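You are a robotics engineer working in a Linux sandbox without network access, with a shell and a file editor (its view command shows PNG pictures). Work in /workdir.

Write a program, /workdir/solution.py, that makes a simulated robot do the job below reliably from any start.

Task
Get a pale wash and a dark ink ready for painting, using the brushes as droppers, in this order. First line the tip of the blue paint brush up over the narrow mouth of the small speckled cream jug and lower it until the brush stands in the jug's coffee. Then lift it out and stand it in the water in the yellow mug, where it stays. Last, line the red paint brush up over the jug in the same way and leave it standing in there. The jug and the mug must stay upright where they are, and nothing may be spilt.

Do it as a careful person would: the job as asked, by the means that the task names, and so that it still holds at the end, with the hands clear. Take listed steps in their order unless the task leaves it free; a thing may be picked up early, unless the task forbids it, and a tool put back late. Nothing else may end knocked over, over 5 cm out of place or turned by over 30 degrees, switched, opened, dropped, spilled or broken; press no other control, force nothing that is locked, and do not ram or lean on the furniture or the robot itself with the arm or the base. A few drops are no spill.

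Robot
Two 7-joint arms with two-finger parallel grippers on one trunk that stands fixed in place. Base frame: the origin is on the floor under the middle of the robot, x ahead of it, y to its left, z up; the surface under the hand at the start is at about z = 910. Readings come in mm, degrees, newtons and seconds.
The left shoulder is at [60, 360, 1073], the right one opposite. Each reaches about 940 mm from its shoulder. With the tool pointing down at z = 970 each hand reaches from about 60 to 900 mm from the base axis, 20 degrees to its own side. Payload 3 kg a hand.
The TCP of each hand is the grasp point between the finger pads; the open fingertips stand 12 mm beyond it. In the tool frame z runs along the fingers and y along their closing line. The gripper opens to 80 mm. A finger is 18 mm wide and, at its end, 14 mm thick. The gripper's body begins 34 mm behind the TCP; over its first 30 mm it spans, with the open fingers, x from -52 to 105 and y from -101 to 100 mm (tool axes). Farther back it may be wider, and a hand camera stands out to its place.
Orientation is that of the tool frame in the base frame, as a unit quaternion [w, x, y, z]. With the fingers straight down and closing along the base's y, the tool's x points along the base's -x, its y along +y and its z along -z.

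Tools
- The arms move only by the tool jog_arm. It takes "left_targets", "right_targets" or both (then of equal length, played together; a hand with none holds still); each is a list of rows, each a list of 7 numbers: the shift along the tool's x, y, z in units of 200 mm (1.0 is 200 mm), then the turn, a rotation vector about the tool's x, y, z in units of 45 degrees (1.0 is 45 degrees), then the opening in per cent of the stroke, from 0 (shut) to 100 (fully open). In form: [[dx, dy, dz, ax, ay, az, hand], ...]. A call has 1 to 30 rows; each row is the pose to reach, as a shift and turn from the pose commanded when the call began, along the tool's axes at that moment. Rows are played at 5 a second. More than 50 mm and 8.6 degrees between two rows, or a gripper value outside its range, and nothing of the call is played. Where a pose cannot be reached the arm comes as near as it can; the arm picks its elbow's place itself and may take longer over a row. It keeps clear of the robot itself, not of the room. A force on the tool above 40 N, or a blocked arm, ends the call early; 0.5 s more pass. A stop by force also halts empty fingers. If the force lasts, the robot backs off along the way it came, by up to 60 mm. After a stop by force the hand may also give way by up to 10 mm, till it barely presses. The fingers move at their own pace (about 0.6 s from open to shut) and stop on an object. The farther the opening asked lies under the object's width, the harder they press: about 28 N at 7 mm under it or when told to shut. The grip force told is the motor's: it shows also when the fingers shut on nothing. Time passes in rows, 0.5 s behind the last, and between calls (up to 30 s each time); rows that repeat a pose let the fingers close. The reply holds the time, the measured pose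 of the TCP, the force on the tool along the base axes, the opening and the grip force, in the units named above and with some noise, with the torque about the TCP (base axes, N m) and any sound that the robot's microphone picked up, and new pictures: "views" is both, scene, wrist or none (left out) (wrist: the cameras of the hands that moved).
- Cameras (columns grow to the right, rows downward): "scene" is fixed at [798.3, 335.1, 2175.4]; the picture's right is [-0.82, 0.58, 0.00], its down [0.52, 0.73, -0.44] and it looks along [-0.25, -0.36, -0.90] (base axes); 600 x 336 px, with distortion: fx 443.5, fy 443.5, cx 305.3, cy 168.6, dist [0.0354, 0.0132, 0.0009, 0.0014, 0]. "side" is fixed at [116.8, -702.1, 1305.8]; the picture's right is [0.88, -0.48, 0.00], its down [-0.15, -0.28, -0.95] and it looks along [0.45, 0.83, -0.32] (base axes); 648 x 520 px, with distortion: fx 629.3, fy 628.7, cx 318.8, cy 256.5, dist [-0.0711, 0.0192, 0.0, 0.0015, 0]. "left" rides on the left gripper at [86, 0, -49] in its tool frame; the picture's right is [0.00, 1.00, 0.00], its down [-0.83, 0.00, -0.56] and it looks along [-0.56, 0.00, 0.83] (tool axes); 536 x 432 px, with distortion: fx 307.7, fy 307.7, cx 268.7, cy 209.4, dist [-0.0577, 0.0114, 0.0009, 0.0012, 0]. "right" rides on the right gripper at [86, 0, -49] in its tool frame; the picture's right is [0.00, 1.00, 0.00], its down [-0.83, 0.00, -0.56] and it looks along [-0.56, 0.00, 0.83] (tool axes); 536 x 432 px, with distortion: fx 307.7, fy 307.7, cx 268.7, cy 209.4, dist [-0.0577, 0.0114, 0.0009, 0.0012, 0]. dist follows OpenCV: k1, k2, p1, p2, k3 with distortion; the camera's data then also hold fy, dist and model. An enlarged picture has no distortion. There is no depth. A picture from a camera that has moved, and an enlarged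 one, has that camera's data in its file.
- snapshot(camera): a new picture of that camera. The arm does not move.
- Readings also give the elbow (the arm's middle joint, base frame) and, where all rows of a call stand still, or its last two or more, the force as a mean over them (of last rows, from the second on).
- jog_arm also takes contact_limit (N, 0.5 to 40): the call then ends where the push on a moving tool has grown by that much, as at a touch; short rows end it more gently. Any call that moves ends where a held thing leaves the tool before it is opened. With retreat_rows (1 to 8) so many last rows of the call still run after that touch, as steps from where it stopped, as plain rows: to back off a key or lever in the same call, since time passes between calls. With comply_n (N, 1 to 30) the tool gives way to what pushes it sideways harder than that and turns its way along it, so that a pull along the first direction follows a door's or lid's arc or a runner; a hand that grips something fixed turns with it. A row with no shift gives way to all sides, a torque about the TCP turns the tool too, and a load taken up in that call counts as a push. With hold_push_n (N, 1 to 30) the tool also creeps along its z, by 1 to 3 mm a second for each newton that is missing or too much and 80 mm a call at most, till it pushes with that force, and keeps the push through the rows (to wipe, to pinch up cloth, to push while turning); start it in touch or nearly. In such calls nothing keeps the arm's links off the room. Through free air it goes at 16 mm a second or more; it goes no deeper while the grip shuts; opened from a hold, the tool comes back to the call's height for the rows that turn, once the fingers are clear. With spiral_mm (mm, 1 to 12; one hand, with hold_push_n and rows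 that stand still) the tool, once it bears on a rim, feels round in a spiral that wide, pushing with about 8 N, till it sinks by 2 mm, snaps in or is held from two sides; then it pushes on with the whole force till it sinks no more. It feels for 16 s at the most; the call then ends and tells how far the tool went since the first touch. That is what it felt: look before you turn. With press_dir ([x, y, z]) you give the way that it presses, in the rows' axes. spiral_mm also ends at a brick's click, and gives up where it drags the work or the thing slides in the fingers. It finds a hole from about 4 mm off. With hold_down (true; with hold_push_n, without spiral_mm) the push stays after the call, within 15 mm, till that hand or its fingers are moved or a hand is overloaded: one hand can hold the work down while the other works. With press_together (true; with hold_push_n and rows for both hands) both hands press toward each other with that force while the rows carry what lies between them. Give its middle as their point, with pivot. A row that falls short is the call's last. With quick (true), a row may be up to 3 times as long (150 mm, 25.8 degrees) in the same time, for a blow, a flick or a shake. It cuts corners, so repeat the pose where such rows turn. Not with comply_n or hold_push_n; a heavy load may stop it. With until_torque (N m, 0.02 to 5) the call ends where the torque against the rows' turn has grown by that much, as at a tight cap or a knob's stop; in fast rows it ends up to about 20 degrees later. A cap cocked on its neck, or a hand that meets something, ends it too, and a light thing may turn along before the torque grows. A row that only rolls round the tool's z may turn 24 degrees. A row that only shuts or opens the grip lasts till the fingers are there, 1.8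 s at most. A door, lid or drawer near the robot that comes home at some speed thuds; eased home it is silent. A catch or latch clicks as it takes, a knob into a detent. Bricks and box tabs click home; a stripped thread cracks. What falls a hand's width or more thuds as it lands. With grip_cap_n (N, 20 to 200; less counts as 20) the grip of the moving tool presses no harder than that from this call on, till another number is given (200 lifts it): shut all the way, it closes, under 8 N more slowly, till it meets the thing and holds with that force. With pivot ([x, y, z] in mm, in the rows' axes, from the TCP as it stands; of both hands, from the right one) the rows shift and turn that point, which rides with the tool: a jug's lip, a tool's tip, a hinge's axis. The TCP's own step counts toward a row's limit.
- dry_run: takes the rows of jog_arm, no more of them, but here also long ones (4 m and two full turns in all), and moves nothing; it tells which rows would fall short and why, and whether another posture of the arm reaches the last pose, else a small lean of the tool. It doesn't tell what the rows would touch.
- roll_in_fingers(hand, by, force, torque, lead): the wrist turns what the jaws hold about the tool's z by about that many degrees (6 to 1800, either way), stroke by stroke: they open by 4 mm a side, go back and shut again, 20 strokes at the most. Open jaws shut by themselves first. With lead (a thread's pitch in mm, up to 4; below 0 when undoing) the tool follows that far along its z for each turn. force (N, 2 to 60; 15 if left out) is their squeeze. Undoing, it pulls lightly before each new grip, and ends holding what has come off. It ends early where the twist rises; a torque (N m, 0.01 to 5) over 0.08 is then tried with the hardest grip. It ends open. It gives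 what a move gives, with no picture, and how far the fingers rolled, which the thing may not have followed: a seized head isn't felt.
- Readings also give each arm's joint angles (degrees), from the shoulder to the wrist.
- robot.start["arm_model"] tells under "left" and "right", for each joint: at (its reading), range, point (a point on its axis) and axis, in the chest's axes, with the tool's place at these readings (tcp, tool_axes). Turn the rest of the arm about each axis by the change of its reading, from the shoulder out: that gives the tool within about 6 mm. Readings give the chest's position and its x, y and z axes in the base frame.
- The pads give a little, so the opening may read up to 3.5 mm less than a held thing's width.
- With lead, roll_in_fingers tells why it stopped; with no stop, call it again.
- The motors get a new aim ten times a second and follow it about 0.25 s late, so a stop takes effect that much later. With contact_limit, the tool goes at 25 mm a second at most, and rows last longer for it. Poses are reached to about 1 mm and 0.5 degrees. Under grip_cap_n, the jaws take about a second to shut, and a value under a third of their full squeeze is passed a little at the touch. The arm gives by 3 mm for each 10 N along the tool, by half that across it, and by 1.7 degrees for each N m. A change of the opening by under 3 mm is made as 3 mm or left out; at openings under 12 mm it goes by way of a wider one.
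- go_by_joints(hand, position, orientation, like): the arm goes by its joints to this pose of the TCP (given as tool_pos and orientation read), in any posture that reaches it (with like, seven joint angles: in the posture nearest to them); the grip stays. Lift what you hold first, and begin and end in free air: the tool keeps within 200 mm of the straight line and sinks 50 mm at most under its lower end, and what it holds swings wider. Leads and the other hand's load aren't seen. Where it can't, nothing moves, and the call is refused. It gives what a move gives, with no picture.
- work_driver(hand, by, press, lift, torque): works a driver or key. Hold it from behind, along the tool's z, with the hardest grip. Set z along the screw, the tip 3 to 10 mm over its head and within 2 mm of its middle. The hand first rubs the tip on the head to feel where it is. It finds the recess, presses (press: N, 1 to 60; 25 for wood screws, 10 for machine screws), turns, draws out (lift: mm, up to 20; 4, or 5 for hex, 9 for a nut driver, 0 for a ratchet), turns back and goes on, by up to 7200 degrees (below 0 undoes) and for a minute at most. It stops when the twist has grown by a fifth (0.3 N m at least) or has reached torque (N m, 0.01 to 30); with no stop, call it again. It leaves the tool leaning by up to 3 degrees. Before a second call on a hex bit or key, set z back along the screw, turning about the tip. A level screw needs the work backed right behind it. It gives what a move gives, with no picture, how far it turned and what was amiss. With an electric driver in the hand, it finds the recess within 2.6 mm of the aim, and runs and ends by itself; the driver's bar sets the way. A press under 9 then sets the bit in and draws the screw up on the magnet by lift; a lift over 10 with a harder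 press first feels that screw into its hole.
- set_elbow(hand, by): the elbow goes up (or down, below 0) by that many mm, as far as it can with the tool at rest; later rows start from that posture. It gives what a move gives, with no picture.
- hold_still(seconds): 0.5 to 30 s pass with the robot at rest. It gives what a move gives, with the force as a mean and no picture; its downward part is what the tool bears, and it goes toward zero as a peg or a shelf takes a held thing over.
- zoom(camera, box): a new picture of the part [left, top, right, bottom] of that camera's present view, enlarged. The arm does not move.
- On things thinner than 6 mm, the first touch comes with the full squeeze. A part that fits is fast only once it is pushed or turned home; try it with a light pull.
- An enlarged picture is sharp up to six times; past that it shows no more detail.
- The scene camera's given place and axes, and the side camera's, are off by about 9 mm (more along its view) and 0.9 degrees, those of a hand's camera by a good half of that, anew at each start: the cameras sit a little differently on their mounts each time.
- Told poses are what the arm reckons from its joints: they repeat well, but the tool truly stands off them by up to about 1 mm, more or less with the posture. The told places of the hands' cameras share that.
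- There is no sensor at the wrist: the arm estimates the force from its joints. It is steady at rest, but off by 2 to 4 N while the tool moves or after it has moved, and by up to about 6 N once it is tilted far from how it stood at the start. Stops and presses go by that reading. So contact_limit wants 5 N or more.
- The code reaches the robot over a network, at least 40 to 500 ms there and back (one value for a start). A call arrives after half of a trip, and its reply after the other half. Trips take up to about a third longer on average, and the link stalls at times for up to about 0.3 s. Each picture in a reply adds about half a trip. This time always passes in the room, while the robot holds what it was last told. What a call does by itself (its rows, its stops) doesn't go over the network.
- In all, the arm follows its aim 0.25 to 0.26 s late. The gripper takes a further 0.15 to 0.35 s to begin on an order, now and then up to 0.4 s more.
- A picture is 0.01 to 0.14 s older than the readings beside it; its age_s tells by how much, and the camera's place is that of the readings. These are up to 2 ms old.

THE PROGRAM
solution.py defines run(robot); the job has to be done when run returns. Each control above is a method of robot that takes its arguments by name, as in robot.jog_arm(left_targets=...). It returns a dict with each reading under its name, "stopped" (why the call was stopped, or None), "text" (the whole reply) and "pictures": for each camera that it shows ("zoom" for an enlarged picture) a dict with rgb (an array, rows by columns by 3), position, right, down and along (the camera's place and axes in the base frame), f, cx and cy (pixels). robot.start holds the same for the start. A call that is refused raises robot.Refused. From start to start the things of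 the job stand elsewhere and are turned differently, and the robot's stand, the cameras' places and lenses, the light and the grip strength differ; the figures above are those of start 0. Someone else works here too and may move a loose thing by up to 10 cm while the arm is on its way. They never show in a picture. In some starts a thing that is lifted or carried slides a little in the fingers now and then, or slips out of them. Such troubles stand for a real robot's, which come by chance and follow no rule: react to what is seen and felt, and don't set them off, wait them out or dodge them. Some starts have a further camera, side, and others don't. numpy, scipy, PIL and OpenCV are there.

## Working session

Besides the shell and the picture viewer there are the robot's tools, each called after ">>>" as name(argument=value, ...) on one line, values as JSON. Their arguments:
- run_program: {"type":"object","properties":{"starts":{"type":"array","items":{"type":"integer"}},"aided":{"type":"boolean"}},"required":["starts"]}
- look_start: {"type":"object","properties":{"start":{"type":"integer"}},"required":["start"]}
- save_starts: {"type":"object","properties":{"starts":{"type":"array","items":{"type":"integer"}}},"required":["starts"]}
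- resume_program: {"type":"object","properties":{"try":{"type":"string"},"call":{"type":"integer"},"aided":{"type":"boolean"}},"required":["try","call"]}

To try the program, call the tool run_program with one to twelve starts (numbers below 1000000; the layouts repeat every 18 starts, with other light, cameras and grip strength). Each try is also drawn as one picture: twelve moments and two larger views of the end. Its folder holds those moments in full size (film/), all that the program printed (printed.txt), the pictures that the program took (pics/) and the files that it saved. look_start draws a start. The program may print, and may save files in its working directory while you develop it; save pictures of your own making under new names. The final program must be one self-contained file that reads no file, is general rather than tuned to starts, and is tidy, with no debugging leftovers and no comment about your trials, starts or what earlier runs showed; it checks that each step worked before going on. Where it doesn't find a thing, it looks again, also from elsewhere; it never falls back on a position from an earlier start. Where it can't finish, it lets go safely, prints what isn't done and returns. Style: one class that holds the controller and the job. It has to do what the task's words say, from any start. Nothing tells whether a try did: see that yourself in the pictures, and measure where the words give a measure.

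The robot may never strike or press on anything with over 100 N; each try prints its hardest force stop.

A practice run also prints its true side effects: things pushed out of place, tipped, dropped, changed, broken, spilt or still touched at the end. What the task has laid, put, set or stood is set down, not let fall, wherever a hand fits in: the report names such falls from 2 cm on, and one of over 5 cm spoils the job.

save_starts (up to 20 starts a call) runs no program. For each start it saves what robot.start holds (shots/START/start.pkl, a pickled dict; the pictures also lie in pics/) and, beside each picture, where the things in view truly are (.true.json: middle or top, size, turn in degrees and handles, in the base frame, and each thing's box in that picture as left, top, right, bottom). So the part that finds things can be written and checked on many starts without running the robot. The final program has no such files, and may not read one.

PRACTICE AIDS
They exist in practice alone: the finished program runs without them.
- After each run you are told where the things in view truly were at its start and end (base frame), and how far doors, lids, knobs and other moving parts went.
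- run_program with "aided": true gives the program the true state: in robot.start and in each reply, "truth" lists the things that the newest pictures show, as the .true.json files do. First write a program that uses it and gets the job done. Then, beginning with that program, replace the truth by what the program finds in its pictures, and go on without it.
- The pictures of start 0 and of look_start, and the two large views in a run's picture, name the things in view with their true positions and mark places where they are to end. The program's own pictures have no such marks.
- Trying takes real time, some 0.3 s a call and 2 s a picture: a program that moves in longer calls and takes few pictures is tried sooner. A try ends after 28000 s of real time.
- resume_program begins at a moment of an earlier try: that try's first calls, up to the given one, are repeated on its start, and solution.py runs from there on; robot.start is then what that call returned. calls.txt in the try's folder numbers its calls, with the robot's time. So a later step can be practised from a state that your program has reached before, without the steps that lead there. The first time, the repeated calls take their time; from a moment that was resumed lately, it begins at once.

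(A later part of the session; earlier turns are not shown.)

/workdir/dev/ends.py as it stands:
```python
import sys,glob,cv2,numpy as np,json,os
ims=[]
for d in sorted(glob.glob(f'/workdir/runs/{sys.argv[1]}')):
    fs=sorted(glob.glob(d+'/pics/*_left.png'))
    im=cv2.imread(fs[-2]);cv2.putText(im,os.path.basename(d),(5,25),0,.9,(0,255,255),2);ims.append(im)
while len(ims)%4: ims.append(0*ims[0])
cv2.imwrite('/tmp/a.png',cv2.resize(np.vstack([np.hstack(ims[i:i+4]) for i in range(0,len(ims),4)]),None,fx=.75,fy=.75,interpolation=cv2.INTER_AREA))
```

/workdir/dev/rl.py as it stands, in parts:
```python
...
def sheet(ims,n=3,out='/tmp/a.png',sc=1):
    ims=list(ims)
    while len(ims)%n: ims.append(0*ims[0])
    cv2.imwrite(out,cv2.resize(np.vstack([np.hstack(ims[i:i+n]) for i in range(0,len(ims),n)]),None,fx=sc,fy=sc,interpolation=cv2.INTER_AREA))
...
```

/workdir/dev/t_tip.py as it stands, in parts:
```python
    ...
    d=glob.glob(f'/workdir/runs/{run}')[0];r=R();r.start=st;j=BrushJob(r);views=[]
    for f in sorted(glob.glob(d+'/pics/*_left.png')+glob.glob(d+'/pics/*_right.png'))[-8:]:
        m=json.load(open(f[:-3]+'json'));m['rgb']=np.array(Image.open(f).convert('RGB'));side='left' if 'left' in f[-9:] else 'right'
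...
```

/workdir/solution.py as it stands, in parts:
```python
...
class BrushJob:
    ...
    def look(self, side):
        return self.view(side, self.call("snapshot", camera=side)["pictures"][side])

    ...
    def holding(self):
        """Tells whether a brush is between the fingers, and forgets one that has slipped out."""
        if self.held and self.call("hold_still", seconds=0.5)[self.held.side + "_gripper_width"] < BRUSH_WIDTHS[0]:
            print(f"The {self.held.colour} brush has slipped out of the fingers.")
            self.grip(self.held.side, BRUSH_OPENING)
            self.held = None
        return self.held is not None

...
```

>>> run_program(starts=[20012,20013,20014,20015,20016,20017,31001,42005,53009,64013,75017,86021])

```text
start 20012: the program ran to its end; ended at 244 s after 137 calls; force stops 0; side effects: none; picture: runs/022_start20012/film.png
truly, at the start (base frame, mm): paint brush middle [445.0, -157.0, 913.0], turned -90.0 degrees; small coffee jug middle [556.0, 44.0, 950.0], turned -160.0 degrees; mug middle [518.0, 205.0, 957.0], turned -75.0 degrees; paint brush middle [562.0, -188.0, 913.0], turned -104.0 degrees; lid middle [880.0, -110.0, 999.0], turned -100.0 degrees; kettle lid middle [836.0, 144.0, 1125.0], turned to -0.0 degrees (shut 0.0, open 82.0); tap spout middle [870.0, -536.0, 1182.0], turned to 0.0 degrees (shut 0.0, open 60.0); washing-up liquid middle [940.0, -210.0, 1022.0], turned -85.0 degrees; coffee jar middle [880.0, -110.0, 956.0], turned -100.0 degrees
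truly, at the end (base frame, mm): paint brush middle [491.0, 222.0, 992.0], turned -175.0 degrees; small coffee jug middle [556.0, 44.0, 950.0], turned -160.0 degrees; mug middle [518.0, 205.0, 957.0], turned -75.0 degrees; paint brush middle [561.0, 70.0, 998.0], turned 120.0 degrees; kettle lid middle [836.0, 144.0, 1125.0], turned to -0.0 degrees (shut 0.0, open 82.0); tap spout middle [870.0, -536.0, 1182.0], turned to 0.0 degrees (shut 0.0, open 60.0)
truly, parts that move: kettle lid turns from 0 (shut) to 82 (open) degrees: -0 at the start, -0 to -0 on the way, -0 at the end; tap spout turns from 0 (shut) to 60 (open) degrees: 0 at the start, 0 to 0 on the way, 0 at the end; kettle switch turns from 0 (shut) to 14 (open) degrees: 0 at the start, 0 to 0 on the way, 0 at the end; top sink unit drawer slides from 0 (shut) to 475 (open) mm: 0 at the start, 0 to 0 on the way, 0 at the end; second sink unit drawer slides from 0 (shut) to 475 (open) mm: 0 at the start, 0 to 0 on the way, 0 at the end; desk fan vanes turns from 0 (shut) to 180 (open) degrees: 0 at the start, 0 to 0 on the way, 0 at the end
The blue brush stands in the jug.
The blue brush stands in the mug.
The red brush stands in the jug.

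start 20013: the program ran to its end; ended at 299 s after 160 calls; force stops 0; side effects: none; picture: runs/022_start20013/film.png
truly, at the start (base frame, mm): paint brush middle [829.0, -77.0, 913.0], turned 157.0 degrees; small coffee jug middle [578.0, -11.0, 950.0], turned 20.0 degrees; mug middle [716.0, 129.0, 957.0], turned 48.0 degrees; paint brush middle [615.0, -155.0, 913.0], turned -116.0 degrees
truly, at the end (base frame, mm): paint brush middle [701.0, 138.0, 992.0], turned 93.0 degrees; small coffee jug middle [578.0, -11.0, 950.0], turned 19.0 degrees; mug middle [716.0, 129.0, 957.0], turned 48.0 degrees; paint brush middle [554.0, 4.0, 998.0], turned 116.0 degrees; kettle lid middle [936.0, 144.0, 1125.0], turned to -0.0 degrees (shut 0.0, open 82.0)
truly, parts that move: kettle lid turns from 0 (shut) to 82 (open) degrees: -0 at the start, -0 to -0 on the way, -0 at the end; kettle switch turns from 0 (shut) to 14 (open) degrees: 0 at the start, 0 to 0 on the way, 0 at the end; top sink unit drawer slides from 0 (shut) to 475 (open) mm: 0 at the start, 0 to 0 on the way, 0 at the end; second sink unit drawer slides from 0 (shut) to 475 (open) mm: 0 at the start, 0 to 0 on the way, 0 at the end; tap spout turns from 0 (shut) to 60 (open) degrees: 0 at the start, 0 to 0 on the way, 0 at the end; desk fan vanes turns from 0 (shut) to 180 (open) degrees: 0 at the start, 0 to 0 on the way, 0 at the end
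The blue brush or a vessel is not where it was.
The blue brush stands in the jug.
The blue brush stands in the mug.
The red brush stands in the jug.

start 20014: the program ran to its end; ended at 233 s after 140 calls; force stops 0; side effects: none; picture: runs/022_start20014/film.png
truly, at the start (base frame, mm): paint brush middle [597.0, -203.0, 913.0], turned -159.0 degrees; small coffee jug middle [505.0, -96.0, 950.0], turned -55.0 degrees; mug middle [680.0, 0.0, 957.0], turned 33.0 degrees; paint brush middle [650.0, -299.0, 913.0], turned -17.0 degrees; kettle lid middle [886.0, 94.0, 1125.0], turned to -0.0 degrees (shut 0.0, open 82.0); kettle switch middle [812.0, 12.0, 948.0], turned to 0.0 degrees (shut 0.0, open 14.0); kettle middle [895.0, 67.0, 1024.0], turned -70.0 degrees; tap spout middle [920.0, -586.0, 1182.0], turned to 0.0 degrees (shut 0.0, open 60.0); kettle base middle [884.0, 97.0, 921.0], turned -70.0 degrees
truly, at the end (base frame, mm): paint brush middle [660.0, -31.0, 992.0], turned -102.0 degrees; small coffee jug middle [505.0, -96.0, 950.0], turned -55.0 degrees; mug middle [680.0, 0.0, 957.0], turned 33.0 degrees; paint brush middle [517.0, -75.0, 1006.0], turned 15.0 degrees; kettle lid middle [886.0, 94.0, 1125.0], turned to -0.0 degrees (shut 0.0, open 82.0)
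truly, parts that move: kettle lid turns from 0 (shut) to 82 (open) degrees: -0 at the start, -0 to -0 on the way, -0 at the end; kettle switch turns from 0 (shut) to 14 (open) degrees: 0 at the start, 0 to 0 on the way, 0 at the end; tap spout turns from 0 (shut) to 60 (open) degrees: 0 at the start, 0 to 0 on the way, 0 at the end; desk fan vanes turns from 0 (shut) to 180 (open) degrees: 0 at the start, 0 to 0 on the way, 0 at the end; top sink unit drawer slides from 0 (shut) to 475 (open) mm: 0 at the start, 0 to 0 on the way, 0 at the end
The blue brush stands in the jug.
The blue brush stands in the mug.
The red brush stands in the jug.

start 20015: the program ran to its end; ended at 304 s after 170 calls; force stops 0; side effects: none; picture: runs/022_start20015/film.png
truly, at the start (base frame, mm): paint brush middle [588.0, -170.0, 913.0], turned -121.0 degrees; small coffee jug middle [751.0, -51.0, 950.0], turned -178.0 degrees; mug middle [555.0, 191.0, 957.0], turned 37.0 degrees; paint brush middle [841.0, -251.0, 913.0], turned 0.0 degrees; kettle lid middle [936.0, 144.0, 1125.0], turned to -0.0 degrees (shut 0.0, open 82.0); kettle switch middle [862.0, 62.0, 948.0], turned to 0.0 degrees (shut 0.0, open 14.0); kettle middle [945.0, 117.0, 1024.0], turned -70.0 degrees
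truly, at the end (base frame, mm): paint brush middle [542.0, 202.0, 991.0], turned 90.0 degrees; small coffee jug middle [752.0, -52.0, 950.0], turned -177.0 degrees; mug middle [555.0, 191.0, 957.0], turned 37.0 degrees; paint brush middle [767.0, -29.0, 998.0], turned 82.0 degrees; kettle lid middle [936.0, 144.0, 1125.0], turned to -0.0 degrees (shut 0.0, open 82.0)
truly, parts that move: kettle lid turns from 0 (shut) to 82 (open) degrees: -0 at the start, -0 to -0 on the way, -0 at the end; kettle switch turns from 0 (shut) to 14 (open) degrees: 0 at the start, 0 to 0 on the way, 0 at the end; top sink unit drawer slides from 0 (shut) to 475 (open) mm: 0 at the start, 0 to 0 on the way, 0 at the end; second sink unit drawer slides from 0 (shut) to 475 (open) mm: 0 at the start, 0 to 0 on the way, 0 at the end; tap spout turns from 0 (shut) to 60 (open) degrees: 0 at the start, 0 to 0 on the way, 0 at the end; tap lever turns from 0 (shut) to 40 (open) degrees: 0 at the start, 0 to 0 on the way, 0 at the end
The blue brush or a vessel is not where it was.
The blue brush stands in the jug.
The blue brush stands in the mug.
The red brush stands in the jug.

start 20016: the program ran to its end; ended at 251 s after 153 calls; force stops 0; side effects: none; picture: runs/022_start20016/film.png
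truly, at the start (base frame, mm): paint brush middle [700.0, -73.0, 913.0], turned -151.0 degrees; small coffee jug middle [529.0, -46.0, 950.0], turned -174.0 degrees; mug middle [542.0, 134.0, 957.0], turned 8.0 degrees; paint brush middle [521.0, -255.0, 913.0], turned -165.0 degrees; kettle lid middle [886.0, 144.0, 1125.0], turned to -0.0 degrees (shut 0.0, open 82.0); kettle switch middle [812.0, 62.0, 948.0], turned to 0.0 degrees (shut 0.0, open 14.0)
truly, at the end (base frame, mm): paint brush middle [508.0, 147.0, 992.0], turned 132.0 degrees; small coffee jug middle [528.0, -46.0, 950.0], turned -175.0 degrees; mug middle [542.0, 134.0, 957.0], turned 8.0 degrees; paint brush middle [533.0, -65.0, 998.0], turned -120.0 degrees; kettle lid middle [886.0, 144.0, 1125.0], turned to -0.0 degrees (shut 0.0, open 82.0)
truly, parts that move: kettle lid turns from 0 (shut) to 82 (open) degrees: -0 at the start, -0 to -0 on the way, -0 at the end; kettle switch turns from 0 (shut) to 14 (open) degrees: 0 at the start, 0 to 0 on the way, 0 at the end; tap spout turns from 0 (shut) to 60 (open) degrees: 0 at the start, 0 to 0 on the way, 0 at the end; top sink unit drawer slides from 0 (shut) to 475 (open) mm: 0 at the start, 0 to 0 on the way, 0 at the end; second sink unit drawer slides from 0 (shut) to 475 (open) mm: 0 at the start, 0 to 0 on the way, 0 at the end; desk fan vanes turns from 0 (shut) to 180 (open) degrees: 0 at the start, 0 to 0 on the way, 0 at the end
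The blue brush stands in the jug.
The blue brush stands in the mug.
The red brush stands in the jug.

start 20017: the program ran to its end; ended at 392 s after 207 calls; force stops 0; side effects: none; picture: runs/022_start20017/film.png
truly, at the start (base frame, mm): paint brush middle [506.0, -35.0, 913.0], turned -89.0 degrees; small coffee jug middle [645.0, 91.0, 950.0], turned -160.0 degrees; mug middle [652.0, 238.0, 957.0], turned -174.0 degrees; paint brush middle [845.0, 37.0, 913.0], turned 17.0 degrees; kettle lid middle [886.0, 194.0, 1125.0], turned to -0.0 degrees (shut 0.0, open 82.0); lid middle [930.0, -60.0, 999.0], turned -100.0 degrees; kettle switch middle [812.0, 112.0, 948.0], turned to 0.0 degrees (shut 0.0, open 14.0); coffee jar middle [930.0, -60.0, 956.0], turned -100.0 degrees; washing-up liquid middle [990.0, -160.0, 1022.0], turned -85.0 degrees; kettle middle [895.0, 167.0, 1024.0], turned -70.0 degrees; tap spout middle [920.0, -486.0, 1182.0], turned to 0.0 degrees (shut 0.0, open 60.0)
truly, at the end (base frame, mm): paint brush middle [672.0, 262.0, 992.0], turned 78.0 degrees; small coffee jug middle [645.0, 91.0, 950.0], turned -160.0 degrees; mug middle [652.0, 238.0, 957.0], turned -174.0 degrees; paint brush middle [648.0, 116.0, 998.0], turned 119.0 degrees; kettle lid middle [886.0, 194.0, 1125.0], turned to -0.0 degrees (shut 0.0, open 82.0); tap spout middle [920.0, -486.0, 1182.0], turned to 0.0 degrees (shut 0.0, open 60.0)
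truly, parts that move: kettle lid turns from 0 (shut) to 82 (open) degrees: -0 at the start, -0 to -0 on the way, -0 at the end; kettle switch turns from 0 (shut) to 14 (open) degrees: 0 at the start, 0 to 0 on the way, 0 at the end; tap spout turns from 0 (shut) to 60 (open) degrees: 0 at the start, 0 to 0 on the way, 0 at the end; top sink unit drawer slides from 0 (shut) to 475 (open) mm: 0 at the start, 0 to 0 on the way, 0 at the end; second sink unit drawer slides from 0 (shut) to 475 (open) mm: 0 at the start, 0 to 0 on the way, 0 at the end; desk fan vanes turns from 0 (shut) to 180 (open) degrees: 0 at the start, 0 to 0 on the way, 0 at the end
The blue brush or a vessel is not where it was.
The blue brush stands in the jug.
The blue brush stands in the mug.
Laying the red brush down to take it anew.
The red brush stands in the jug.

start 31001: the program ran to its end; ended at 290 s after 169 calls; force stops 0; side effects: none; picture: runs/022_start31001/film.png
truly, at the start (base frame, mm): paint brush middle [810.0, -153.0, 913.0], turned -60.0 degrees; small coffee jug middle [517.0, -47.0, 950.0], turned 125.0 degrees; mug middle [548.0, 202.0, 957.0], turned -110.0 degrees; paint brush middle [688.0, -171.0, 913.0], turned -64.0 degrees; kettle lid middle [886.0, 94.0, 1125.0], turned to -0.0 degrees (shut 0.0, open 82.0); kettle middle [895.0, 67.0, 1024.0], turned -70.0 degrees; kettle switch middle [812.0, 12.0, 948.0], turned to 0.0 degrees (shut 0.0, open 14.0)
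truly, at the end (base frame, mm): paint brush middle [539.0, 234.0, 992.0], turned 134.0 degrees; small coffee jug middle [517.0, -47.0, 950.0], turned 125.0 degrees; mug middle [548.0, 202.0, 957.0], turned -110.0 degrees; paint brush middle [506.0, -47.0, 998.0], turned 146.0 degrees; kettle lid middle [886.0, 94.0, 1125.0], turned to -0.0 degrees (shut 0.0, open 82.0)
truly, parts that move: kettle lid turns from 0 (shut) to 82 (open) degrees: -0 at the start, -0 to -0 on the way, -0 at the end; kettle switch turns from 0 (shut) to 14 (open) degrees: 0 at the start, 0 to 0 on the way, 0 at the end; desk fan vanes turns from 0 (shut) to 180 (open) degrees: 0 at the start, 0 to 0 on the way, 0 at the end; top sink unit drawer slides from 0 (shut) to 475 (open) mm: 0 at the start, 0 to 0 on the way, 0 at the end; second sink unit drawer slides from 0 (shut) to 475 (open) mm: 0 at the start, 0 to 0 on the way, 0 at the end; tap spout turns from 0 (shut) to 60 (open) degrees: 0 at the start, 0 to 0 on the way, 0 at the end
The blue brush or a vessel is not where it was.
The blue brush stands in the jug.
The blue brush stands in the mug.
The red brush stands in the jug.

start 42005: the program ran to its end; ended at 236 s after 135 calls; force stops 0; side effects: none; picture: runs/022_start42005/film.png
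truly, at the start (base frame, mm): paint brush middle [498.0, -17.0, 913.0], turned -90.0 degrees; small coffee jug middle [666.0, -57.0, 950.0], turned 71.0 degrees; mug middle [680.0, 161.0, 957.0], turned -133.0 degrees; paint brush middle [605.0, -272.0, 913.0], turned -28.0 degrees
truly, at the end (base frame, mm): paint brush middle [690.0, 196.0, 992.0], turned 92.0 degrees; small coffee jug middle [666.0, -57.0, 950.0], turned 71.0 degrees; mug middle [680.0, 161.0, 957.0], turned -133.0 degrees; paint brush middle [656.0, -49.0, 998.0], turned 105.0 degrees; kettle lid middle [886.0, 94.0, 1125.0], turned to -0.0 degrees (shut 0.0, open 82.0)
truly, parts that move: kettle lid turns from 0 (shut) to 82 (open) degrees: -0 at the start, -0 to -0 on the way, -0 at the end; kettle switch turns from 0 (shut) to 14 (open) degrees: 0 at the start, 0 to 0 on the way, 0 at the end; top sink unit drawer slides from 0 (shut) to 475 (open) mm: 0 at the start, 0 to 0 on the way, 0 at the end; desk fan vanes turns from 0 (shut) to 180 (open) degrees: 0 at the start, 0 to 0 on the way, 0 at the end; tap spout turns from 0 (shut) to 60 (open) degrees: 0 at the start, 0 to 0 on the way, 0 at the end
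The blue brush stands in the jug.
The blue brush stands in the mug.
The red brush stands in the jug.

start 53009: the program ran to its end; ended at 231 s after 141 calls; force stops 0; side effects: none; picture: runs/022_start53009/film.png
truly, at the start (base frame, mm): paint brush middle [588.0, -170.0, 913.0], turned -121.0 degrees; small coffee jug middle [751.0, -51.0, 950.0], turned -178.0 degrees; mug middle [555.0, 191.0, 957.0], turned 37.0 degrees; paint brush middle [841.0, -251.0, 913.0], turned 0.0 degrees
truly, at the end (base frame, mm): paint brush middle [541.0, 202.0, 991.0], turned 87.0 degrees; small coffee jug middle [751.0, -51.0, 950.0], turned -178.0 degrees; mug middle [555.0, 191.0, 957.0], turned 37.0 degrees; paint brush middle [793.0, -51.0, 996.0], turned -9.0 degrees; kettle lid middle [936.0, 144.0, 1125.0], turned to -0.0 degrees (shut 0.0, open 82.0)
truly, parts that move: kettle lid turns from 0 (shut) to 82 (open) degrees: -0 at the start, -0 to -0 on the way, -0 at the end; kettle switch turns from 0 (shut) to 14 (open) degrees: 0 at the start, 0 to 0 on the way, 0 at the end; top sink unit drawer slides from 0 (shut) to 475 (open) mm: 0 at the start, 0 to 0 on the way, 0 at the end; second sink unit drawer slides from 0 (shut) to 475 (open) mm: 0 at the start, 0 to 0 on the way, 0 at the end; tap spout turns from 0 (shut) to 60 (open) degrees: 0 at the start, 0 to 0 on the way, 0 at the end; tap lever turns from 0 (shut) to 40 (open) degrees: 0 at the start, 0 to 0 on the way, 0 at the end; desk fan vanes turns from 0 (shut) to 180 (open) degrees: 0 at the start, 0 to 0 on the way, 0 at the end
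The blue brush stands in the jug.
The blue brush stands in the mug.
The red brush stands in the jug.

start 64013: the program ran to its end; ended at 326 s after 200 calls; force stops 0; side effects: none; picture: runs/022_start64013/film.png
truly, at the start (base frame, mm): paint brush middle [810.0, -153.0, 913.0], turned -60.0 degrees; small coffee jug middle [517.0, -47.0, 950.0], turned 125.0 degrees; mug middle [548.0, 202.0, 957.0], turned -110.0 degrees; paint brush middle [688.0, -172.0, 913.0], turned -64.0 degrees; kettle lid middle [886.0, 94.0, 1125.0], turned to -0.0 degrees (shut 0.0, open 82.0)
truly, at the end (base frame, mm): paint brush middle [542.0, 237.0, 991.0], turned 121.0 degrees; small coffee jug middle [517.0, -47.0, 950.0], turned 125.0 degrees; mug middle [548.0, 202.0, 957.0], turned -110.0 degrees; paint brush middle [505.0, -48.0, 998.0], turned 150.0 degrees; kettle lid middle [886.0, 94.0, 1125.0], turned to -0.0 degrees (shut 0.0, open 82.0)
truly, parts that move: kettle lid turns from 0 (shut) to 82 (open) degrees: -0 at the start, -0 to -0 on the way, -0 at the end; desk fan vanes turns from 0 (shut) to 180 (open) degrees: 0 at the start, 0 to 0 on the way, 0 at the end; kettle switch turns from 0 (shut) to 14 (open) degrees: 0 at the start, 0 to 0 on the way, 0 at the end; top sink unit drawer slides from 0 (shut) to 475 (open) mm: 0 at the start, 0 to 0 on the way, 0 at the end; second sink unit drawer slides from 0 (shut) to 475 (open) mm: 0 at the start, 0 to 0 on the way, 0 at the end; third sink unit drawer slides from 0 (shut) to 475 (open) mm: 0 at the start, 0 to 0 on the way, 0 at the end
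Laying the blue brush down to take it anew.
The blue brush or a vessel is not where it was.
The blue brush stands in the jug.
The blue brush stands in the mug.
The red brush stands in the jug.

start 75017: the program ran to its end; ended at 403 s after 197 calls; force stops 0; side effects: none; picture: runs/022_start75017/film.png
truly, at the start (base frame, mm): paint brush middle [498.0, -17.0, 913.0], turned -90.0 degrees; small coffee jug middle [666.0, -57.0, 950.0], turned 71.0 degrees; mug middle [680.0, 161.0, 957.0], turned -133.0 degrees; paint brush middle [605.0, -272.0, 913.0], turned -28.0 degrees; tap spout middle [920.0, -585.0, 1182.0], turned to 0.0 degrees (shut 0.0, open 60.0); kettle lid middle [886.0, 94.0, 1125.0], turned to -0.0 degrees (shut 0.0, open 82.0); lid middle [930.0, -160.0, 999.0], turned -100.0 degrees
truly, at the end (base frame, mm): paint brush middle [706.0, 157.0, 992.0], turned -57.0 degrees; small coffee jug middle [666.0, -57.0, 950.0], turned 71.0 degrees; mug middle [680.0, 161.0, 957.0], turned -133.0 degrees; paint brush middle [657.0, -49.0, 1006.0], turned 105.0 degrees; kettle lid middle [886.0, 94.0, 1125.0], turned to -0.0 degrees (shut 0.0, open 82.0)
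truly, parts that move: tap spout turns from 0 (shut) to 60 (open) degrees: 0 at the start, 0 to 0 on the way, 0 at the end; kettle lid turns from 0 (shut) to 82 (open) degrees: -0 at the start, -0 to -0 on the way, -0 at the end; kettle switch turns from 0 (shut) to 14 (open) degrees: 0 at the start, 0 to 0 on the way, 0 at the end; top sink unit drawer slides from 0 (shut) to 475 (open) mm: 0 at the start, 0 to 0 on the way, 0 at the end; second sink unit drawer slides from 0 (shut) to 475 (open) mm: 0 at the start, 0 to 0 on the way, 0 at the end; desk fan vanes turns from 0 (shut) to 180 (open) degrees: 0 at the start, 0 to 0 on the way, 0 at the end
The blue brush or a vessel is not where it was.
Laying the blue brush down to take it anew.
The blue brush stands in the jug.
The blue brush stands in the mug.
The red brush stands in the jug.

start 86021: the program ran to its end; ended at 270 s after 135 calls; force stops 0; side effects: none; picture: runs/022_start86021/film.png
truly, at the start (base frame, mm): paint brush middle [588.0, -170.0, 913.0], turned -121.0 degrees; small coffee jug middle [751.0, -51.0, 950.0], turned -178.0 degrees; mug middle [555.0, 191.0, 957.0], turned 37.0 degrees; paint brush middle [841.0, -251.0, 913.0], turned 0.0 degrees; kettle lid middle [936.0, 144.0, 1125.0], turned to -0.0 degrees (shut 0.0, open 82.0); kettle middle [945.0, 117.0, 1024.0], turned -70.0 degrees; kettle switch middle [862.0, 62.0, 948.0], turned to 0.0 degrees (shut 0.0, open 14.0)
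truly, at the end (base frame, mm): paint brush middle [541.0, 202.0, 991.0], turned 92.0 degrees; small coffee jug middle [752.0, -51.0, 950.0], turned -178.0 degrees; mug middle [555.0, 191.0, 957.0], turned 37.0 degrees; paint brush middle [793.0, -50.0, 996.0], turned -7.0 degrees; kettle lid middle [936.0, 144.0, 1125.0], turned to -0.0 degrees (shut 0.0, open 82.0)
truly, parts that move: kettle lid turns from 0 (shut) to 82 (open) degrees: -0 at the start, -0 to -0 on the way, -0 at the end; kettle switch turns from 0 (shut) to 14 (open) degrees: 0 at the start, 0 to 0 on the way, 0 at the end; top sink unit drawer slides from 0 (shut) to 475 (open) mm: 0 at the start, 0 to 0 on the way, 0 at the end; second sink unit drawer slides from 0 (shut) to 475 (open) mm: 0 at the start, 0 to 0 on the way, 0 at the end; tap spout turns from 0 (shut) to 60 (open) degrees: 0 at the start, 0 to 0 on the way, 0 at the end; tap lever turns from 0 (shut) to 40 (open) degrees: 0 at the start, 0 to 0 on the way, 0 at the end; desk fan vanes turns from 0 (shut) to 180 (open) degrees: 0 at the start, 0 to 0 on the way, 0 at the end
The blue brush stands in the jug.
The blue brush stands in the mug.
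The red brush stands in the jug.
```

```bash
cd /workdir/dev && python ends.py '022_*' && cp /tmp/a.png /tmp/ends22.png && cat > t_dip.py <<'E'
# per try: the first pair of pictures after the blue brush is let go in the jug, cropped round the jug
from rl import *
import os
ims=[]
for d in sorted(glob.glob('/workdir/runs/02[12]_*')):
    calls=[l.split()[3] for l in open(d+'/calls.txt') if len(l.split())>3 and l.split()[0].isdigit()]
    pics=sorted(glob.glob(d+'/pics/*_left.png')+glob.glob(d+'/pics/*_right.png'));n=calls.count('snapshot');pics=pics[-n:]
    pat=['hold_still']+['jog_arm']*4+['snapshot']*2
    k=next(i for i in range(len(calls)) if calls[i:i+7]==pat);first=calls[:k].count('snapshot')
    f=pics[first+1];im=cv2.imread(f)[60:400,118:418].copy();cv2.putText(im,d[-5:],(5,25),0,.9,(0,255,255),2);ims.append(im)
sheet(ims,8,'/tmp/dip.png',.7)
a=[cv2.imread(f'/workdir/runs/021_start20003/pics/{n}_right.png') for n in(130,154)];sheet(a,2,'/tmp/lu.png')
E
python t_dip.py; md5sum ../solution.py ../runs/022_start86021/solution.py ../runs/021_start20000/solution.py
```

```text
7b20d8c9167f9acc82745e6588b1a038  ../solution.py
7b20d8c9167f9acc82745e6588b1a038  ../runs/022_start86021/solution.py
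7b20d8c9167f9acc82745e6588b1a038  ../runs/021_start20000/solution.py
```

View /tmp/ends22.png

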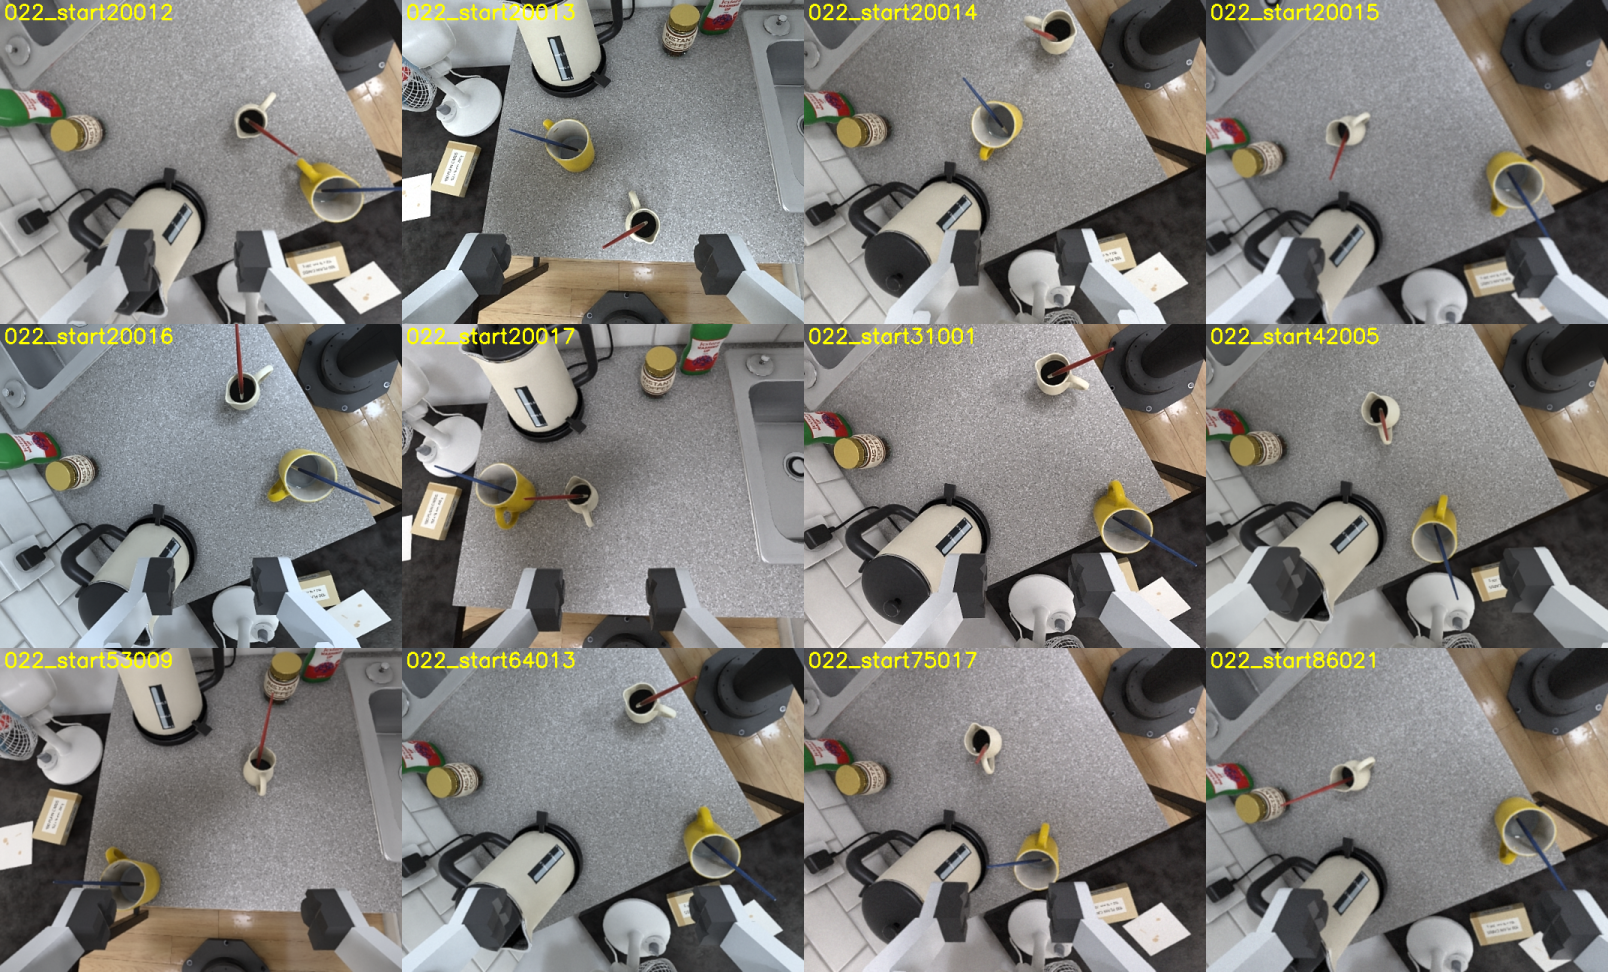

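View /tmp/dip.png

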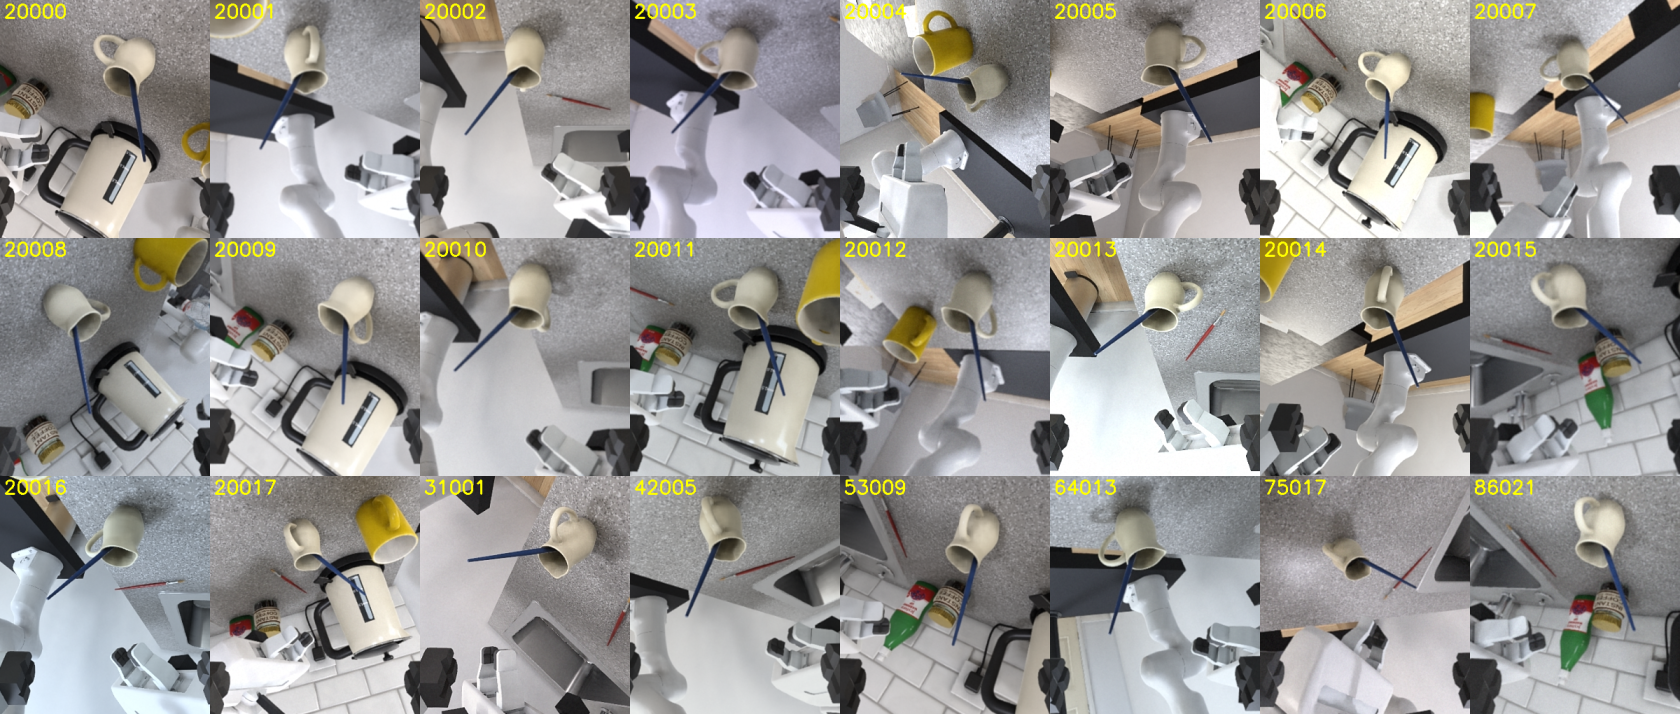

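View /tmp/lu.png

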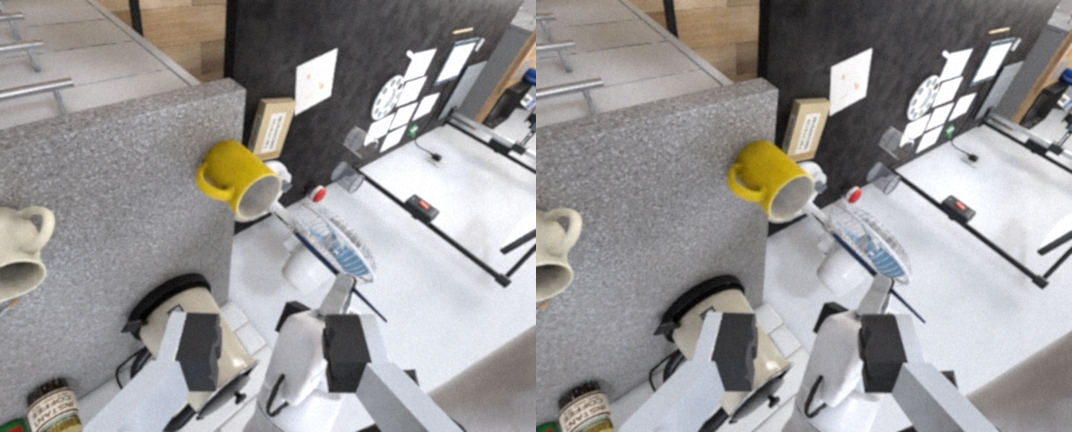

